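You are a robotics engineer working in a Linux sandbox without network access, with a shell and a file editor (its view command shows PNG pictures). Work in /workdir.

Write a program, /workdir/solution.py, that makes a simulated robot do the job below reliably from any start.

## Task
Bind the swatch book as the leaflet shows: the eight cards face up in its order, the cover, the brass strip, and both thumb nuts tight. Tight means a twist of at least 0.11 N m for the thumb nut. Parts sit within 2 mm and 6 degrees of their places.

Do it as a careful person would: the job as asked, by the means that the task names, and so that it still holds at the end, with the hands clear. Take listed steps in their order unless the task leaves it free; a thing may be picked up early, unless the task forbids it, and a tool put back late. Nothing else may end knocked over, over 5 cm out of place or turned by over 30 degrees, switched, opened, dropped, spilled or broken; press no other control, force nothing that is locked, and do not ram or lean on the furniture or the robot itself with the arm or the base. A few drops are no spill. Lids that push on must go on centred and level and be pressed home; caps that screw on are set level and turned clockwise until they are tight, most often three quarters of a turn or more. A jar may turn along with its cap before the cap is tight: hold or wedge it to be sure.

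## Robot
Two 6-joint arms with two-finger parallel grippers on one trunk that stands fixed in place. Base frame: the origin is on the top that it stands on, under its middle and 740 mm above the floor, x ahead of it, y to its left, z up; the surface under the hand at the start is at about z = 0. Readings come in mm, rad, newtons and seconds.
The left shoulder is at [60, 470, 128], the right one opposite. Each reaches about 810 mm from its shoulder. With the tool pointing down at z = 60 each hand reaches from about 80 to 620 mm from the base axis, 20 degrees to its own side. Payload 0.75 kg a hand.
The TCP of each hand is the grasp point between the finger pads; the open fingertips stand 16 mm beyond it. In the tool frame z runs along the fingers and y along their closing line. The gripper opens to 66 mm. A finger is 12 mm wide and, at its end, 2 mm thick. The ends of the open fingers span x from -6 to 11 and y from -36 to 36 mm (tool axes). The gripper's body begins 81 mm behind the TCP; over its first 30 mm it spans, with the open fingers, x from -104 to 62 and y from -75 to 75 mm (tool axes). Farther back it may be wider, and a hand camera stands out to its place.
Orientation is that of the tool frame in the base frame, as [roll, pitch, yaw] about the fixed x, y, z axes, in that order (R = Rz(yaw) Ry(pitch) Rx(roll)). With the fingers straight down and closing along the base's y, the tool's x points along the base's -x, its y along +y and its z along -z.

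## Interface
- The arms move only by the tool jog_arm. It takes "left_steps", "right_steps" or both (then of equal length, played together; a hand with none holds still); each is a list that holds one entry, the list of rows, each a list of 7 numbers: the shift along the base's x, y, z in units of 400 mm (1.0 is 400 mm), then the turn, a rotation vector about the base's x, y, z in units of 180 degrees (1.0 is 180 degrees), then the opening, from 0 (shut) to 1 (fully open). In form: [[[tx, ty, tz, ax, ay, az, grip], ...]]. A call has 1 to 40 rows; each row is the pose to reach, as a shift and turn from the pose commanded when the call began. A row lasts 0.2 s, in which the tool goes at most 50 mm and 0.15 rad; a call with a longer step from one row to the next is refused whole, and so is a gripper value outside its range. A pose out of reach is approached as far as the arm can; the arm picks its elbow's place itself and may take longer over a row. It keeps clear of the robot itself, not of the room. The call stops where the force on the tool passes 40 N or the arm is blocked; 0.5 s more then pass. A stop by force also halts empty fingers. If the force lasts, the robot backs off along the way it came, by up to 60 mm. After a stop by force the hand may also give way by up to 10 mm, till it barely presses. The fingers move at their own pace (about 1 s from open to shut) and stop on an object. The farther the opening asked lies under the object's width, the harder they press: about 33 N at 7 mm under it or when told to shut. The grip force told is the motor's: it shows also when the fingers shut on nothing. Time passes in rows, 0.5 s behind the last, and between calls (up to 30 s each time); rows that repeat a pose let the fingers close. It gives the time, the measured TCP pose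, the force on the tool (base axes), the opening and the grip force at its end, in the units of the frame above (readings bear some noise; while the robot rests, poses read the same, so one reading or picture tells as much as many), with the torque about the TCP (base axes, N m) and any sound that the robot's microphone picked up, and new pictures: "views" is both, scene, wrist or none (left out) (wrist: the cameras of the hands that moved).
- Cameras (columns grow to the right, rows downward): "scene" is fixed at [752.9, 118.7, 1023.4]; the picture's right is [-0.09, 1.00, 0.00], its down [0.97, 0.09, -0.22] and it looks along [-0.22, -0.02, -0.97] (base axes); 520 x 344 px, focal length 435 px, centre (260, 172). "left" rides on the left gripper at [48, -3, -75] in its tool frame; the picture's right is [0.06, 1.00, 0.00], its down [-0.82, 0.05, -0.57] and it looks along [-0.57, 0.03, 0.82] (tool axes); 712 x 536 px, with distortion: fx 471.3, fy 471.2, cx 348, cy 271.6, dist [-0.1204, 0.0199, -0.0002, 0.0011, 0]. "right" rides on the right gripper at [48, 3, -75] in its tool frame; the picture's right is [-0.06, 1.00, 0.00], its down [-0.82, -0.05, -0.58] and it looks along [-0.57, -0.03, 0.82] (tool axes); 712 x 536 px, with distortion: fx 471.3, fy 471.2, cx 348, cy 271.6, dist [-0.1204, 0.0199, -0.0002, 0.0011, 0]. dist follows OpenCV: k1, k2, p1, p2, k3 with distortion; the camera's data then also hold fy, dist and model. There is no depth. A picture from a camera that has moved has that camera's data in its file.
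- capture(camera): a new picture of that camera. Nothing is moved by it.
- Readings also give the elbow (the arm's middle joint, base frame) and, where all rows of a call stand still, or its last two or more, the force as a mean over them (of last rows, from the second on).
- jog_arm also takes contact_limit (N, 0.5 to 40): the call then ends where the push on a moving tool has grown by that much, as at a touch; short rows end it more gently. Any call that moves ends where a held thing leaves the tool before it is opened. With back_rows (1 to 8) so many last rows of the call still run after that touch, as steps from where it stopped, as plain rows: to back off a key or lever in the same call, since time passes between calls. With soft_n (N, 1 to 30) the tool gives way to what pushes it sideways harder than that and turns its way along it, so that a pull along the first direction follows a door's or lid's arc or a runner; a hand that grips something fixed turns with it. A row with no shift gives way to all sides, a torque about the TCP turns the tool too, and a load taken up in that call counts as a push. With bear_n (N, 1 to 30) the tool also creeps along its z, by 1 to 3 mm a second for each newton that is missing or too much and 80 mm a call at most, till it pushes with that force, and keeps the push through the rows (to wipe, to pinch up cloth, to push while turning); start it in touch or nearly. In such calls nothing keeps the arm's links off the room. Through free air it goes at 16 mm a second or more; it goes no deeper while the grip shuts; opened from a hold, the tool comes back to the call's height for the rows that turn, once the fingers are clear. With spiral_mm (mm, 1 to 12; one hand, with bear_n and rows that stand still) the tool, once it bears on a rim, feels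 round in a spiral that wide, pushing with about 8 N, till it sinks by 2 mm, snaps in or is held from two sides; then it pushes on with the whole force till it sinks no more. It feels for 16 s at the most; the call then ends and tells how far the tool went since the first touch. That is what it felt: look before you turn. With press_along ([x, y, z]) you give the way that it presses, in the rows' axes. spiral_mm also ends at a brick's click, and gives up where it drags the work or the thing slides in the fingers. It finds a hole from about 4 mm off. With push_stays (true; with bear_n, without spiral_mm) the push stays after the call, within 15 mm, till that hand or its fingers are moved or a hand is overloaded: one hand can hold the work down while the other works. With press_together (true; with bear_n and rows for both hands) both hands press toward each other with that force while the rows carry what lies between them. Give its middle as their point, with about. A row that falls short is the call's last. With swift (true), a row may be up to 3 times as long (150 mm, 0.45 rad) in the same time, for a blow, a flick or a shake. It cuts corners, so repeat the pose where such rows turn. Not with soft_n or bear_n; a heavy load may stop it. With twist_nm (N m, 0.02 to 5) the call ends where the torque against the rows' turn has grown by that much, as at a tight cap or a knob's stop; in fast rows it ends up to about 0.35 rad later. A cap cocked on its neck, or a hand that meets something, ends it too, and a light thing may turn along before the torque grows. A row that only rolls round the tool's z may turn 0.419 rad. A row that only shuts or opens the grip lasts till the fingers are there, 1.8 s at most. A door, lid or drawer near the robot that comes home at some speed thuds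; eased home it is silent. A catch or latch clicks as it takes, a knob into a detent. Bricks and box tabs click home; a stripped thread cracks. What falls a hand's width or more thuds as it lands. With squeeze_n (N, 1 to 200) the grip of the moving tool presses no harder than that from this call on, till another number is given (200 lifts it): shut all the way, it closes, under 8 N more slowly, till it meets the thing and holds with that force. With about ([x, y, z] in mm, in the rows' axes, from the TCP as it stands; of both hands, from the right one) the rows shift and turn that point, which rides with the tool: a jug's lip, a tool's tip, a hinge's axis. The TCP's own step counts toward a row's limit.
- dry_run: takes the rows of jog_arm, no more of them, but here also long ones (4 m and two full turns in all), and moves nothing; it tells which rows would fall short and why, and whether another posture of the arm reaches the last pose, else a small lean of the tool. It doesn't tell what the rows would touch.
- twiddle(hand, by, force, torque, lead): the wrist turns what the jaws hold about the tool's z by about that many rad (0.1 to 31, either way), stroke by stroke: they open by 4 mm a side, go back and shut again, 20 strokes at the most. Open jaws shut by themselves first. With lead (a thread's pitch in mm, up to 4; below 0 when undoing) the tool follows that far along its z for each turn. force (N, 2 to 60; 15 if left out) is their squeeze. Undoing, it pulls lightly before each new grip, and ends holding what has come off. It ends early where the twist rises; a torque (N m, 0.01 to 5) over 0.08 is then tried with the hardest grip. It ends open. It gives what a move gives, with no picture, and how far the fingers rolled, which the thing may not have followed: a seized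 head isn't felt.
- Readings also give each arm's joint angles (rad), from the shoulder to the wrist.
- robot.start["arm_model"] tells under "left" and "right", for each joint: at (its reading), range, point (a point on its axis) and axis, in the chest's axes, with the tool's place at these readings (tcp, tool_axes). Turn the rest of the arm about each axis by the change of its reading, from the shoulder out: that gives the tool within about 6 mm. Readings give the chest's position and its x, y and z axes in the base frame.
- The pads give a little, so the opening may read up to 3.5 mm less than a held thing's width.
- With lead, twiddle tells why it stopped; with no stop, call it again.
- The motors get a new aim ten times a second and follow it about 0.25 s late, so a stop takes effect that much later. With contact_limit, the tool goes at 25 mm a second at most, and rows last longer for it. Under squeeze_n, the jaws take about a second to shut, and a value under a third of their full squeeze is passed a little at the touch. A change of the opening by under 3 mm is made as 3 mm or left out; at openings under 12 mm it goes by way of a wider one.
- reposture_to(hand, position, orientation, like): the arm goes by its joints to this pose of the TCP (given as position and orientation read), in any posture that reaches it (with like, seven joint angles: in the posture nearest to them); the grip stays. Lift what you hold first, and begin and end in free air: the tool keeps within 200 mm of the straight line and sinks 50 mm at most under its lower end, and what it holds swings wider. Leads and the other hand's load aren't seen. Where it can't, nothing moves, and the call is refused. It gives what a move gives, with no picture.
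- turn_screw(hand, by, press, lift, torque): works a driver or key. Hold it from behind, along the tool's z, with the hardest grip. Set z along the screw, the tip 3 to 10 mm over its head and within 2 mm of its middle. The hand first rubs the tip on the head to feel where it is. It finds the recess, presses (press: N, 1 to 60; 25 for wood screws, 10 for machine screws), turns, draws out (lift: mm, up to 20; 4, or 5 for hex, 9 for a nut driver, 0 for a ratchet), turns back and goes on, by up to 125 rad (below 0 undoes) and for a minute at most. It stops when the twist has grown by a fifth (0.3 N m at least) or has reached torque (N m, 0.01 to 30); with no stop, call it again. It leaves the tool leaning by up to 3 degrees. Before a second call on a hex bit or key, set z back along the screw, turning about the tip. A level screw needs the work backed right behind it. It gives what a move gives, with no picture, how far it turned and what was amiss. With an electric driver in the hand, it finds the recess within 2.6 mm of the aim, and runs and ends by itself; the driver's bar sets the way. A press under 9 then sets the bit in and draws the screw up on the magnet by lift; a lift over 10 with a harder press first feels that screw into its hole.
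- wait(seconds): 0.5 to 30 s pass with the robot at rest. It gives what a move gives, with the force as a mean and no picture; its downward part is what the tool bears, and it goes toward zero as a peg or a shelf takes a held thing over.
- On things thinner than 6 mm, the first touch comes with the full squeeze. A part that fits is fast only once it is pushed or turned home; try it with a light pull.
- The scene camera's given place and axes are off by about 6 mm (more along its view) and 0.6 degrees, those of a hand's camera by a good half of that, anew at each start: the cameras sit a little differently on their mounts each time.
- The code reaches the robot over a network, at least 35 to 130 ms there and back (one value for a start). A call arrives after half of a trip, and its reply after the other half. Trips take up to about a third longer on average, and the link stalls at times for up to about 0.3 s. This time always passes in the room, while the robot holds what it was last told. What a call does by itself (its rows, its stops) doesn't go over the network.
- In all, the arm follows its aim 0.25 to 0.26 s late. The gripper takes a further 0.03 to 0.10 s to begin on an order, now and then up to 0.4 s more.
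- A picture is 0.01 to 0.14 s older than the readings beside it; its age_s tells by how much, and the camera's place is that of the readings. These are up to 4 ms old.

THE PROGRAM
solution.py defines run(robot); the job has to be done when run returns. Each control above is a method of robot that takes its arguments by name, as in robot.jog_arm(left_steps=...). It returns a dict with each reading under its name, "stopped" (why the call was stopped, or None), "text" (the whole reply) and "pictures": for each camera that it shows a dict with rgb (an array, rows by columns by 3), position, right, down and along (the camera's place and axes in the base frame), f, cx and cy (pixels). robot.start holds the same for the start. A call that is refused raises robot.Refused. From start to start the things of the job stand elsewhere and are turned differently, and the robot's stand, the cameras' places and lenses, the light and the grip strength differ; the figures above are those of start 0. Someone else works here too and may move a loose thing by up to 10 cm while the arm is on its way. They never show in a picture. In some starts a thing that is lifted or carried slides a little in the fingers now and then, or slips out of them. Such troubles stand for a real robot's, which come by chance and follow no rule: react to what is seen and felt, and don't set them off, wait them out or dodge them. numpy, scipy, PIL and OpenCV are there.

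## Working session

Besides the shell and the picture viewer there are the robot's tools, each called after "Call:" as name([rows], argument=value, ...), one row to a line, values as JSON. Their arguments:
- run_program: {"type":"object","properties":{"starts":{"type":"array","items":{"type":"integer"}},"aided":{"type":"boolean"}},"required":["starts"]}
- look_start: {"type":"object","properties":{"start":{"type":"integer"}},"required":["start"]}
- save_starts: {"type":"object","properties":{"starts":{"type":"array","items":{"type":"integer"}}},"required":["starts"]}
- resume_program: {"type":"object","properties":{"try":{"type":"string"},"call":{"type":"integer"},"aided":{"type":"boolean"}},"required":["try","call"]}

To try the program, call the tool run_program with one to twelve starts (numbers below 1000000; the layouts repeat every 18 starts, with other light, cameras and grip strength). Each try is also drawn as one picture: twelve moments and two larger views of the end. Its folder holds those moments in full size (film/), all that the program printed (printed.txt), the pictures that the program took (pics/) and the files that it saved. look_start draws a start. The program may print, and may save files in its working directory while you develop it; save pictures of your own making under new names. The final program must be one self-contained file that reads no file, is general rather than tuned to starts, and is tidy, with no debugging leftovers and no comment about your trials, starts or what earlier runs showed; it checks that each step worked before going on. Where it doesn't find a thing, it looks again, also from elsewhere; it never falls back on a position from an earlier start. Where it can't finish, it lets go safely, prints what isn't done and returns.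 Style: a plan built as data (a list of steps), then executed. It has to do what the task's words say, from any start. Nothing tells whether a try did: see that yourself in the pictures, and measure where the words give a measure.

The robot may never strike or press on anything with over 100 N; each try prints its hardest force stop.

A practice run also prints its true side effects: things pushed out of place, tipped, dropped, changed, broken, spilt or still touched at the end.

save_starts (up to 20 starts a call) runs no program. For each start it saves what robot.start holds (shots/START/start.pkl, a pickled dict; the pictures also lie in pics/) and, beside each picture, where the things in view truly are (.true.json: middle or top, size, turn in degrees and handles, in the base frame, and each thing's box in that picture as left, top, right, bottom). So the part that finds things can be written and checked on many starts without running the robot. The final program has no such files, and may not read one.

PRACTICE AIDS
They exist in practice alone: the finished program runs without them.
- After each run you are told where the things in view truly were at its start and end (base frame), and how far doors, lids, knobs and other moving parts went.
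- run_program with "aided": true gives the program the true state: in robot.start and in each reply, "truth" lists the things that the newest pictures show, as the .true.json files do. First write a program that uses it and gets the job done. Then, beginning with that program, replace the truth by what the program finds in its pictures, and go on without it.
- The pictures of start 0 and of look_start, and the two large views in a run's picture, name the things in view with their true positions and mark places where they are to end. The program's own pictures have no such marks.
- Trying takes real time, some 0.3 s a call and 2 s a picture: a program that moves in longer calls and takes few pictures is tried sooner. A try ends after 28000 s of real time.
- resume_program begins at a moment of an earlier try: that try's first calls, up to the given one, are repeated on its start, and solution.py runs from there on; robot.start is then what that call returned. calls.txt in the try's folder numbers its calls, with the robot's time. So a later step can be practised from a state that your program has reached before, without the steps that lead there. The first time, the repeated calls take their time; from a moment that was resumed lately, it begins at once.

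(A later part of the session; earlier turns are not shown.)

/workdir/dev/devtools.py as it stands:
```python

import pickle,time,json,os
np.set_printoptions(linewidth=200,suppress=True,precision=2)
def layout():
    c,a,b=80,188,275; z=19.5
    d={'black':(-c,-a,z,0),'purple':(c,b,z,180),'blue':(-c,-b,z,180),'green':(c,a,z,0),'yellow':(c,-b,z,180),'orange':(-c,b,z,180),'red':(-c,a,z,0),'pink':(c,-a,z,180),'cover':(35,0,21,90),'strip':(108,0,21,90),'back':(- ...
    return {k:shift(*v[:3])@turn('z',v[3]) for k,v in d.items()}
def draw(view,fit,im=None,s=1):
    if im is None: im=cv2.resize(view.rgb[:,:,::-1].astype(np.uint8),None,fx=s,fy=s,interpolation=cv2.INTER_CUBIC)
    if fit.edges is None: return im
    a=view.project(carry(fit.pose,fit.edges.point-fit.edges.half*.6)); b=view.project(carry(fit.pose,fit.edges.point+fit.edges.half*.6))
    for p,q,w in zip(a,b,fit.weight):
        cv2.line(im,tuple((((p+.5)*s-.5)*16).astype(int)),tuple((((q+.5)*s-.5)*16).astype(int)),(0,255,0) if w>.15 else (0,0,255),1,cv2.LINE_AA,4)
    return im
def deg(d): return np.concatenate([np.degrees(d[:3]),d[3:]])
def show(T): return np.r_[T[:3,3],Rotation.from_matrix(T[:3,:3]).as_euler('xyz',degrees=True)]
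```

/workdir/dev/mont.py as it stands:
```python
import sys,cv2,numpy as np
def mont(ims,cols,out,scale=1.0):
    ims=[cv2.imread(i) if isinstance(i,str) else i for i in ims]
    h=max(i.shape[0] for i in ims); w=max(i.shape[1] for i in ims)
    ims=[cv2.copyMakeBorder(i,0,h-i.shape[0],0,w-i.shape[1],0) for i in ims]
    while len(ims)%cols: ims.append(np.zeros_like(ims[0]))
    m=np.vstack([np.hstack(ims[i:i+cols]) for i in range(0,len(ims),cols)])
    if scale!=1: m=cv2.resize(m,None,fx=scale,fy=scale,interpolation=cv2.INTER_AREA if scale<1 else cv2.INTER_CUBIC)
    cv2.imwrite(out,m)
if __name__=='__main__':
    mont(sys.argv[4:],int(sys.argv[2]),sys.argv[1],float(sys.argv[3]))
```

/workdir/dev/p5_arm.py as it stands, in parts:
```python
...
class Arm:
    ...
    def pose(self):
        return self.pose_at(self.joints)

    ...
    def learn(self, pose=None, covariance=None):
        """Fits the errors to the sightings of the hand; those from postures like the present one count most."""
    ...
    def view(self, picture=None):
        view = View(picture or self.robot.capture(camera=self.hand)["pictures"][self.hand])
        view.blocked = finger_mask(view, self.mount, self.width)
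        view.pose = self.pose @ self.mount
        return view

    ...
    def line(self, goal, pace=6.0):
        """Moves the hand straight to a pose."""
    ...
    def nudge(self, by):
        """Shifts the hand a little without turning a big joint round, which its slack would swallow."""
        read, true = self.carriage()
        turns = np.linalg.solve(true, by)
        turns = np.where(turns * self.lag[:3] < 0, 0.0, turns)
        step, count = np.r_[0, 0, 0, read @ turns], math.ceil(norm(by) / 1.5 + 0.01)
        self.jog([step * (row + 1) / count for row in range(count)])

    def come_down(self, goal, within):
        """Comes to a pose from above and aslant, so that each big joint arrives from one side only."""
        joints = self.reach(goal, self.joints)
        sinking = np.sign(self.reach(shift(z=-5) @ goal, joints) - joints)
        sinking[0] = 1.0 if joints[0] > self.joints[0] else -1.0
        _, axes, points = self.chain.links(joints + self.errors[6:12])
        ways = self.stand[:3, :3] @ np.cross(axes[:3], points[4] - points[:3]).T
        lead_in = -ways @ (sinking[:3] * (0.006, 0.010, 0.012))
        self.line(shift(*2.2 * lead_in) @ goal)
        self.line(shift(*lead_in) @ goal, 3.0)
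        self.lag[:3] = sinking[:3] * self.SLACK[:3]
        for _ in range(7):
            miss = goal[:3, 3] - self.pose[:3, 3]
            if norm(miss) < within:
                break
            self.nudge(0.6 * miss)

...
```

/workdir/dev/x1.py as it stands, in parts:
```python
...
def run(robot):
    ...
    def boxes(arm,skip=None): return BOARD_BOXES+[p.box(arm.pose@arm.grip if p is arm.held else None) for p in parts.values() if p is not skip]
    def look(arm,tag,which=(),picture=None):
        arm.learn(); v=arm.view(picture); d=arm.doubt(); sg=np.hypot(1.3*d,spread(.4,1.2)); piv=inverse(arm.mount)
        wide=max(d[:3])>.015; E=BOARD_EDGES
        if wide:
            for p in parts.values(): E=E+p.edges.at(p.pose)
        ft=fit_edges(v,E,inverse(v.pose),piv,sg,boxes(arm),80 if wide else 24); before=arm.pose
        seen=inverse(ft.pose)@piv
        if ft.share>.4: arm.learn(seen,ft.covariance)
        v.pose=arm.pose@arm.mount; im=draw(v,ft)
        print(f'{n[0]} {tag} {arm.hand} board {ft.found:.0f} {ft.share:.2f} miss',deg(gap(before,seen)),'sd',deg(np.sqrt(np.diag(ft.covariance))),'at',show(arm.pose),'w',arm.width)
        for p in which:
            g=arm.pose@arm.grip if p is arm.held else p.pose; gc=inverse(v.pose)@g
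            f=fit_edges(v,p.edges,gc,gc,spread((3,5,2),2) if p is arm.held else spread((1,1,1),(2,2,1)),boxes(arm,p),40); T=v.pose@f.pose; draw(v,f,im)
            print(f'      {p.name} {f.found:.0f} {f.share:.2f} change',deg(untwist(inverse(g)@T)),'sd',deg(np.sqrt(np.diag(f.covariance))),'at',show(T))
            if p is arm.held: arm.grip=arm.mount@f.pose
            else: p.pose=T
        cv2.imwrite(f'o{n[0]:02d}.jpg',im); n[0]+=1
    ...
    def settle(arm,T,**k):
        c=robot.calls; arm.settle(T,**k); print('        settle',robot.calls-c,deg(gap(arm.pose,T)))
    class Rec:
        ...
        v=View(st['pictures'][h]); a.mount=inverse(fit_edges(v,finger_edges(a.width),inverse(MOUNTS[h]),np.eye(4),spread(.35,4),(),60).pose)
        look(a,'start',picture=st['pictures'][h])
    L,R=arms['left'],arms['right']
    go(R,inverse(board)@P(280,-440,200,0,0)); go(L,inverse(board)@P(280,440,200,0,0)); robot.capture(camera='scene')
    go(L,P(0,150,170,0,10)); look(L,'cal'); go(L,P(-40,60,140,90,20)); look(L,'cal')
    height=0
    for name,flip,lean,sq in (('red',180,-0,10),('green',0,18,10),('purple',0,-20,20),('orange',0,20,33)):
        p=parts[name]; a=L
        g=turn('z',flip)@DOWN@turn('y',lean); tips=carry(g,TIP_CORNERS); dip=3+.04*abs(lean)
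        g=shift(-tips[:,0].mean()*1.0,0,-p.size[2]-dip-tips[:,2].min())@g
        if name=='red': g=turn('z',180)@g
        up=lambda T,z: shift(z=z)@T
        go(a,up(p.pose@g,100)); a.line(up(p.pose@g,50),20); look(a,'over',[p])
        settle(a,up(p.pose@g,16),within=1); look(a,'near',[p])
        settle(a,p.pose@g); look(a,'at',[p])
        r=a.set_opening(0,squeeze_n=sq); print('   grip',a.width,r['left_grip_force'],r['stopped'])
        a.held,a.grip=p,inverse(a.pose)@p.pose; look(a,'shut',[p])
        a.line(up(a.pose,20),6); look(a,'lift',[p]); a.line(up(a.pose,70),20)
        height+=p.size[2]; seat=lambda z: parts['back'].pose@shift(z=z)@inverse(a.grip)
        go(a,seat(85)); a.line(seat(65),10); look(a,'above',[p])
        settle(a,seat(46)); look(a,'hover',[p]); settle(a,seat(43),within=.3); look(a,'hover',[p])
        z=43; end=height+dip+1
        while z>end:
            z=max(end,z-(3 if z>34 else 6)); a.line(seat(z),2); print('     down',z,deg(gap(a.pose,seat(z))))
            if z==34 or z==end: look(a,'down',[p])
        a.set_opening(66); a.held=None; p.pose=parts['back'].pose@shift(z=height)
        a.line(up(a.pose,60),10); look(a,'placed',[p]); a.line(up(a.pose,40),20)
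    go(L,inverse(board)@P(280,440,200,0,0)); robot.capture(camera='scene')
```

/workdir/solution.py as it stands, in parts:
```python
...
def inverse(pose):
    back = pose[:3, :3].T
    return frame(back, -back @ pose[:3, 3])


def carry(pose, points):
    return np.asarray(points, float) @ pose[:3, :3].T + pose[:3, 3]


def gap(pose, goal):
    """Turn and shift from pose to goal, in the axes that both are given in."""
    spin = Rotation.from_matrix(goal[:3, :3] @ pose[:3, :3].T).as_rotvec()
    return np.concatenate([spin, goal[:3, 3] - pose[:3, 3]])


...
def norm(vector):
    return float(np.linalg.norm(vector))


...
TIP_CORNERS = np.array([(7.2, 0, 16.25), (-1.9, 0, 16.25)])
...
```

```bash
cd /workdir/runs; cat 010_start0/printed.txt | sed 's/  */ /g; s/\[ /[/g'
```

```text
left [0.7 0.3 1.6 0.4 1.0 2.1] approach [0.0 0.0 -0.2 0.3 -0.2 0.0] | [-2.4 -1.9 8.4] [-2.8 -2.1 3.3] [-1.0 -1.2 0.6] [0.3 -0.2 0.0]
 down [0.2 0.0 -2.5] [-0.3 0.5 -5.4] [0.6 0.2 -10.1] [0.5 0.1 -15.4] [0.4 0.4 -20.0] [0.5 0.6 -25.0] [0.6 0.6 -29.7] [-0.1 -0.1 0.0]
 up [-1.4 0.9 5.9] [1.2 0.4 20.1]
left [0.7 0.3 1.6 0.4 1.0 2.1] approach [0.4 -0.0 -0.4 -1.0 0.1 -2.7] | [1.8 3.8 7.0] [0.4 2.4 2.1] [-0.2 1.5 0.4] [-0.8 0.6 -2.2] [-0.5 0.3 -2.3] [-0.6 0.3 -2.5] [-0.7 0.3 -2.6] [-1.0 0.1 -2.7]
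 down [-1.1 0.0 -2.8] [0.2 -1.0 -4.5] [-0.6 -0.5 -9.7] [-0.0 -0.7 -15.1] [-0.5 -0.4 -19.7] [-0.8 -0.4 -25.5] [-0.4 -0.7 -29.8] [0.2 -0.2 -0.2]
 up [-1.6 0.2 5.1] [-0.5 -0.4 20.6]
left [0.9 0.7 1.0 -0.0 1.5 2.5] approach [0.2 0.1 0.5 0.5 0.5 -2.9] | [-5.3 -0.2 10.4] [-1.7 0.4 4.1] [-1.2 -0.4 2.1] [-0.8 -0.1 0.6] [-0.8 0.0 0.3] [-1.0 0.2 -1.8] [0.4 0.4 -2.7] [0.5 0.5 -2.9]
 down [0.6 0.5 -3.1] [1.3 -0.4 -4.4] [1.0 0.8 -12.0] [1.0 1.3 -15.1] [1.0 1.2 -19.4] [1.9 0.4 -23.3] [1.4 1.0 -31.9] [0.1 -0.0 0.5]
 up [-0.1 1.1 2.2] [0.2 -0.9 21.7]
left [0.9 0.7 1.0 -0.0 1.5 2.5] approach [0.2 -0.0 0.3 0.3 0.3 -1.8] | [-5.6 -0.7 9.8] [-2.7 -0.3 3.8] [-0.4 0.3 0.8] [0.1 0.3 0.4] [0.1 0.4 0.2] [0.2 0.4 -1.0] [0.2 0.5 -1.2] [0.3 0.3 -1.8]
 down [0.6 0.1 -2.3] [0.9 0.3 -6.3] [1.0 0.0 -10.0] [0.6 0.7 -16.9] [0.2 0.7 -19.4] [0.6 1.0 -24.1] [1.0 0.7 -29.7] [0.1 -0.1 0.4]
 up [-0.4 1.3 3.1] [0.2 -0.8 21.4]
left [0.8 0.3 1.5 0.3 1.0 -0.9] approach [0.1 -0.2 -0.0 -0.3 0.1 0.2] | [2.1 2.7 8.2] [1.3 1.6 3.4] [-0.1 0.0 0.7] [-0.2 0.1 0.4] [-0.3 0.1 0.2]
 down [0.4 -0.3 -3.3] [0.1 0.3 -6.8] [-0.5 0.3 -8.7] [-0.0 -0.4 -15.4] [-0.5 -0.2 -19.6] [0.1 -0.7 -25.2] [-0.4 -0.3 -30.5] [0.1 -0.2 0.5]
 up [-2.1 0.4 6.2] [1.0 0.2 19.5]
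left [0.7 0.3 1.5 0.3 1.0 -0.9] approach [-0.1 0.6 0.0 -0.1 0.2 -0.0] | [0.7 3.8 4.2] [-0.0 2.3 1.5] [0.8 1.5 1.1] [-0.1 0.2 -0.0]
 down [0.3 -0.8 -1.5] [-0.3 -0.6 -6.4] [-0.1 -0.8 -9.2] [-0.7 -1.0 -15.8] [-0.6 -1.1 -19.7] [-0.9 -0.9 -25.1] [-1.1 -0.6 -29.7] [-0.2 0.5 0.0]
 up [0.2 1.0 4.5] [-0.4 0.8 19.7]
left [0.4 -0.2 2.3 -0.2 0.7 -2.7] approach [-0.1 0.1 0.1 0.2 0.2 0.2] | [-1.5 -2.2 5.3] [-0.9 -2.3 2.1] [-0.2 0.1 0.7] [0.3 0.2 0.3] [0.2 0.2 0.2]
 down [-0.2 0.3 -2.3] [0.4 -0.2 -6.4] [-0.8 0.6 -10.5] [0.1 0.2 -14.1] [0.8 0.1 -19.6] [0.6 0.6 -26.0] [0.1 0.5 -30.2] [-0.0 0.2 -0.2]
 up [-1.1 0.7 9.1] [-0.1 0.3 20.2]
left [0.4 -0.2 2.3 -0.2 0.7 -2.7] approach [0.0 -0.1 0.0 -0.6 0.5 -0.7] | [-0.2 -2.0 6.4] [-0.3 -1.0 1.9] [0.7 -0.1 0.8] [0.6 -0.1 0.3] [-0.3 0.2 -0.3] [-0.4 0.3 -0.4] [-0.5 0.4 -0.6] [-0.6 0.5 -0.7]
 down [0.3 0.4 -2.3] [0.6 0.4 -5.8] [1.1 0.0 -9.8] [0.9 0.2 -15.0] [0.0 0.2 -19.8] [-0.1 0.4 -26.0] [0.1 0.7 -30.9] [-0.0 -0.3 -0.5]
 up [-0.8 1.2 10.0] [-0.1 -0.8 19.6]
Traceback (most recent call last):
 File "solution.py", line 697, in run
 go(a,shift(z=60)@T)
 ~~^^^^^^^^^^^^^^^^^
 File "solution.py", line 687, in go
 def go(arm,T): arm.follow([arm.joints_for(T)],45)
 ~~~~~~~~~~^^^^^^^^^^^^^^^^^^^^^^^^
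 File "solution.py", line 600, in follow
 lead = np.clip(3 * (joints - last) + lag, -self.SLACK, self.SLACK) - lag
 ~~~~~~~^~~~~~
TypeError: unsupported operand type(s) for -: 'NoneType' and 'float'
```

```bash
cd /workdir/dev && python3 - <<'EOF'
s=open('p5_arm.py').read()
s=s.replace('''            if norm(miss) < within:
                break
''','''            if norm(miss * (1, 1, 0.4)) < within or miss[2] > 1.5:
                break
''')
open('p5_arm.py','w').write(s)
s=open('x1.py').read()
s=s.replace("boxes(arm,p),40)","[(inverse(g)@b,h) for b,h in boxes(arm,p)],40)")
s=s.replace("arm.learn(); v=arm.view(picture);","v=arm.view(picture); arm.learn(); v.pose=arm.pose@arm.mount;")
s=s.replace("arm.settle(T,**k)","arm.come_down(T,k.get('within',.5))")
s=s.replace("dip=3+.04*abs(lean)","dip=4+.04*abs(lean)")
s=s.replace("""settle(a,up(p.pose@g,16),within=1); look(a,'near',[p])
        settle(a,p.pose@g); look(a,'at',[p])""","""a.line(up(p.pose@g,25)); look(a,'near',[p]); settle(a,up(p.pose@g,12),within=.8)
        for z in (6,2,0): a.nudge((up(p.pose@g,z)-a.pose)[:3,3]*(.6,.6,1))
        print('        at',deg(gap(p.pose@g,a.pose)))""")
s=s.replace("""settle(a,seat(46)); look(a,'hover',[p]); settle(a,seat(43),within=.3); look(a,'hover',[p])
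        z=43; end=height+dip+1""","""settle(a,seat(44.5),within=.4); look(a,'hover',[p])
        z=44; end=height+1.5-carry(inverse(a.grip),TIP_CORNERS)[:,2].min()-p.size[2]""")
s=s.replace("z=max(end,z-(3 if z>34 else 6)); a.line(seat(z),2);","z=max(end,z-5); a.nudge((seat(z)-a.pose)[:3,3]*(.6,.6,1));")
s=s.replace("look(a,'shut',[p])","")
open('x1.py','w').write(s)
EOF
cat p[1-5]*.py devtools.py x1.py > ../solution.py
```

```text
(no output)
```

Call:
run_program(starts=[0], aided=true)

```text
start 0: the program crashed; ended at 98 s after 53 calls; force stops 0; side effects: none; picture: runs/011_start0/film.png
truly, at the start (base frame, mm): black swatch card middle [380.0, -88.0, 18.0], turned 0.0 degrees; purple swatch card middle [540.0, 375.0, 18.0], turned 180.0 degrees; blue swatch card middle [380.0, -175.0, 18.0], turned 180.0 degrees; green swatch card middle [540.0, 288.0, 18.0], turned 0.0 degrees; yellow swatch card middle [540.0, -175.0, 18.0], turned 180.0 degrees; orange swatch card middle [380.0, 375.0, 18.0], turned 180.0 degrees; red swatch card middle [380.0, 288.0, 18.0], turned 0.0 degrees; pink swatch card middle [540.0, -88.0, 18.0], turned 180.0 degrees; swatch book cover middle [495.0, 100.0, 19.0], turned 90.0 degrees; brass strip middle [568.0, 100.0, 19.0], turned 90.0 degrees; thumb nut middle [315.0, -23.0, 16.0], turned -88.0 degrees; thumb nut middle [356.0, 217.0, 16.0], turned 23.0 degrees; swatch book leaflet middle [178.0, 74.0, 133.0], turned 93.0 degrees; swatch book back middle [385.0, 100.0, 32.0], turned 90.0 degrees; swatch work board middle [460.0, 100.0, 9.0], turned 90.0 degrees
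truly, at the end (base frame, mm): black swatch card middle [380.0, -88.0, 18.0], turned 0.0 degrees; purple swatch card middle [540.0, 375.0, 18.0], turned 180.0 degrees; blue swatch card middle [380.0, -175.0, 18.0], turned 180.0 degrees; green swatch card middle [540.0, 288.0, 18.0], turned 0.0 degrees; yellow swatch card middle [540.0, -175.0, 18.0], turned 180.0 degrees; orange swatch card middle [380.0, 375.0, 18.0], turned 180.0 degrees; red swatch card middle [386.0, 99.0, 18.0], turned 90.0 degrees; pink swatch card middle [540.0, -88.0, 18.0], turned 180.0 degrees; swatch book cover middle [495.0, 100.0, 19.0], turned 90.0 degrees; brass strip middle [568.0, 100.0, 19.0], turned 90.0 degrees; thumb nut middle [315.0, -23.0, 16.0], turned -88.0 degrees; thumb nut middle [356.0, 217.0, 16.0], turned 23.0 degrees; swatch book back middle [386.0, 99.0, 32.0], turned 90.0 degrees; swatch work board middle [460.0, 100.0, 9.0], turned 90.0 degrees; swatch book leaflet middle [178.0, 74.0, 133.0], turned 93.0 degrees
0.14 0.05 0.15 0.03 0.1 ] at [-74.79  -1.7   82.35   0.12  -0.08  90.18]
        settle 5 [ 0.15  0.35 -0.26 -0.11 -0.07 -0.54]
8 hover left board 112 0.52 miss [-0.02  0.03  0.02  0.17 -0.04 -0.06] sd [0.16 0.08 0.04 0.15 0.3  0.2 ] at [ -74.78    0.63   69.69 -179.67   -0.02  -89.93] w 53.5
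      red 120 0.99 change [ 0.13  0.02 -0.    0.37 -0.   -0.58] sd [0.29 0.14 0.05 0.16 0.04 0.11] at [-74.72   0.4   61.41  -0.2    0.18  90.27]
     down 39 [ 0.28  0.09 -0.35 -0.28 -0.82  0.07]
     down 34 [ 0.16  0.04 -0.31 -0.08 -1.1   0.09]
9 down left board 120 0.60 miss [ 0.04 -0.07 -0.   -0.11 -0.   -0.25] sd [0.14 0.07 0.04 0.14 0.21 0.17] at [ -75.02    1.32   59.05 -179.8     0.01  -89.89] w 53.5
      red 108 0.90 change [ 0.64  0.01 -0.    4.63  0.1  -7.93] sd [0.34 0.14 0.05 0.21 0.07 0.12] at [-75.08   5.66  42.84   0.57   0.16  90.31]
     down 29 [ 0.16 -0.45 -0.31 -0.48 -5.61  6.53]
     down 24 [ 0.16 -0.45 -0.32 -1.29 -5.21  4.23]
     down 19 [ 0.03 -0.66 -0.06 -1.3  -4.7   4.26]
     down 14 [ 0.13 -0.76  0.11 -1.52 -3.99  1.44]
     down 9.497827059886099 [ 0.01 -0.87  0.09 -1.83 -3.89  0.16]
10 down left board 128 0.62 miss [-0.05 -0.09 -0.01 -0.2   0.12 -0.02] sd [0.12 0.06 0.04 0.11 0.15 0.12] at [-73.38  -0.95  42.54 179.93   0.14 -90.3 ] w 53.5
      red 4 0.11 change [ 0.34  1.28 -0.15  0.04 -0.81 -0.31] sd [2.85 1.46 0.74 2.   0.89 1.94] at [-72.78   3.47  26.02   1.19   1.32  89.78]
11 placed left board 232 0.59 miss [ 0.04  0.05 -0.02  0.27  0.12  0.14] sd [0.12 0.08 0.04 0.15 0.25 0.21] at [-72.24  -2.4   98.28 179.92   0.   -90.35] w 66.1
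      red 120 0.95 change [ 0.53  0.15  0.16 -1.   -1.19 -0.88] sd [0.57 0.35 0.08 0.26 0.05 0.28] at [-73.81  -1.    18.62   0.53   0.15  90.16]
Traceback (most recent call last):
  File "solution.py", line 733, in run
    go(a,up(p.pose@g,100)); a.line(up(p.pose@g,50),20); look(a,'over',[p])
    ~~^^^^^^^^^^^^^^^^^^^^
  File "solution.py", line 709, in go
    def go(arm,T): arm.follow([arm.joints_for(T)],45)
                   ~~~~~~~~~~^^^^^^^^^^^^^^^^^^^^^^^^
  File "solution.py", line 600, in follow
    lead = np.clip(3 * (joints - last) + lag, -self.SLACK, self.SLACK) - lag
                        ~~~~~~~^~~~~~
TypeError: unsupported operand type(s) for -: 'NoneType' and 'float'
```

```bash
cd /workdir/runs; cat 011_start0/printed.txt | sed 's/  */ /g; s/\[ /[/g' | cut -c1-190 | head -64
```

```text
0 start left board 1060 0.74 miss [-3.82 -1. 1.36 -4.32 -7.29 0.72] sd [0.04 0.05 0.02 0.27 0.33 0.22] at [-186.21 113. 323.03 -177.06 0.27 -178.75] w 66.1
1 start right board 867 0.74 miss [1.05 0.81 0.19 0.43 -0.58 0.63] sd [0.04 0.04 0.02 0.13 0.22 0.17] at [-172.87 -102.27 215.33 -179.77 -1.48 -179.18] w 66.1
2 cal left board 209 0.83 miss [-0.1 0.11 0.07 -2.25 3.89 -2.98] sd [0.11 0.11 0.07 0.29 0.39 0.21] at [-2.54 155.2 156.57 179.36 -11.42 179.93] w 66.1
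3 cal left board 212 0.75 miss [0.18 -0.19 0.07 -0.28 -0.05 -0.1 ] sd [0.12 0.1 0.06 0.2 0.33 0.25] at [-38.73 57.89 140.52 179.89 -17.26 -90.04] w 66.1
4 over left board 143 0.64 miss [-0.05 0.1 -0.2 -0.82 0.02 -0.23] sd [0.09 0.07 0.05 0.11 0.2 0.22] at [-79.77 189.21 78.74 179.93 -0.4 179.44] w 66.1
 red 126 1.00 change [0. 0.02 -0.02 0.07 0.12 -0.43] sd [0.43 0.27 0.07 0.2 0.05 0.22] at [-79.93 188.12 19.07 0. 0.02 -0.02]
5 near left board 115 0.60 miss [0.02 -0.04 0.01 0. 0.08 -0.01] sd [0.09 0.08 0.05 0.1 0.16 0.21] at [-78.05 188.33 53.25 -179.93 0.02 -179.97] w 66.1
 red 125 1.00 change [0.04 -0.09 -0.02 -0.01 -0.03 0.01] sd [0.34 0.2 0.06 0.18 0.04 0.16] at [-79.94 188.09 19.08 0.04 -0.06 -0.04]
 settle 4 [-0.01 0.43 0.17 -0.42 0.45 -1.22]
 at [0.03 -0.44 -0.12 -0.68 -0.23 -0.01]
 grip 53.5 7.8 None
6 lift left board 64 0.53 miss [0.1 -0.02 0.07 -0.05 0.03 0.42] sd [0.18 0.12 0.06 0.11 0.25 0.27] at [-78.83 187.67 47.69 179.89 0.32 179.79] w 53.5
 red 120 1.00 change [-0.12 -0.13 0.3 -0. 0.16 0.01] sd [0.25 0.13 0.05 0.14 0.03 0.1 ] at [-79.47 187.67 40.1 -0.2 -0.19 -0.02]
7 above left board 107 0.47 miss [-0.03 -0.01 0.02 -0.16 -0.22 -0.02] sd [0.21 0.09 0.04 0.2 0.43 0.25] at [-74.79 -1.13 90.04 179.88 0.21 -90.02] w 53.5
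 red 121 1.00 change [0.31 0.01 0.01 0.08 0. -0.11] sd [0.26 0.14 0.05 0.15 0.03 0.1 ] at [-74.79 -1.7 82.35 0.12 -0.08 90.18]
 settle 5 [0.15 0.35 -0.26 -0.11 -0.07 -0.54]
8 hover left board 112 0.52 miss [-0.02 0.03 0.02 0.17 -0.04 -0.06] sd [0.16 0.08 0.04 0.15 0.3 0.2 ] at [-74.78 0.63 69.69 -179.67 -0.02 -89.93] w 53.5
 red 120 0.99 change [0.13 0.02 -0. 0.37 -0. -0.58] sd [0.29 0.14 0.05 0.16 0.04 0.11] at [-74.72 0.4 61.41 -0.2 0.18 90.27]
 down 39 [0.28 0.09 -0.35 -0.28 -0.82 0.07]
 down 34 [0.16 0.04 -0.31 -0.08 -1.1 0.09]
9 down left board 120 0.60 miss [0.04 -0.07 -0. -0.11 -0. -0.25] sd [0.14 0.07 0.04 0.14 0.21 0.17] at [-75.02 1.32 59.05 -179.8 0.01 -89.89] w 53.5
 red 108 0.90 change [0.64 0.01 -0. 4.63 0.1 -7.93] sd [0.34 0.14 0.05 0.21 0.07 0.12] at [-75.08 5.66 42.84 0.57 0.16 90.31]
 down 29 [0.16 -0.45 -0.31 -0.48 -5.61 6.53]
 down 24 [0.16 -0.45 -0.32 -1.29 -5.21 4.23]
 down 19 [0.03 -0.66 -0.06 -1.3 -4.7 4.26]
 down 14 [0.13 -0.76 0.11 -1.52 -3.99 1.44]
 down 9.497827059886099 [0.01 -0.87 0.09 -1.83 -3.89 0.16]
10 down left board 128 0.62 miss [-0.05 -0.09 -0.01 -0.2 0.12 -0.02] sd [0.12 0.06 0.04 0.11 0.15 0.12] at [-73.38 -0.95 42.54 179.93 0.14 -90.3 ] w 53.5
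 red 4 0.11 change [0.34 1.28 -0.15 0.04 -0.81 -0.31] sd [2.85 1.46 0.74 2. 0.89 1.94] at [-72.78 3.47 26.02 1.19 1.32 89.78]
11 placed left board 232 0.59 miss [0.04 0.05 -0.02 0.27 0.12 0.14] sd [0.12 0.08 0.04 0.15 0.25 0.21] at [-72.24 -2.4 98.28 179.92 0. -90.35] w 66.1
 red 120 0.95 change [0.53 0.15 0.16 -1. -1.19 -0.88] sd [0.57 0.35 0.08 0.26 0.05 0.28] at [-73.81 -1. 18.62 0.53 0.15 90.16]
Traceback (most recent call last):
 File "solution.py", line 733, in run
 go(a,up(p.pose@g,100)); a.line(up(p.pose@g,50),20); look(a,'over',[p])
 ~~^^^^^^^^^^^^^^^^^^^^
 File "solution.py", line 709, in go
 def go(arm,T): arm.follow([arm.joints_for(T)],45)
 ~~~~~~~~~~^^^^^^^^^^^^^^^^^^^^^^^^
 File "solution.py", line 600, in follow
 lead = np.clip(3 * (joints - last) + lag, -self.SLACK, self.SLACK) - lag
 ~~~~~~~^~~~~~
TypeError: unsupported operand type(s) for -: 'NoneType' and 'float'
```

```bash
cd /workdir/runs/011_start0 && python3 ../../dev/mont.py /tmp/m.png 2 0.9 o08.jpg o09.jpg o10.jpg o11.jpg
```

```text
(no output)
```

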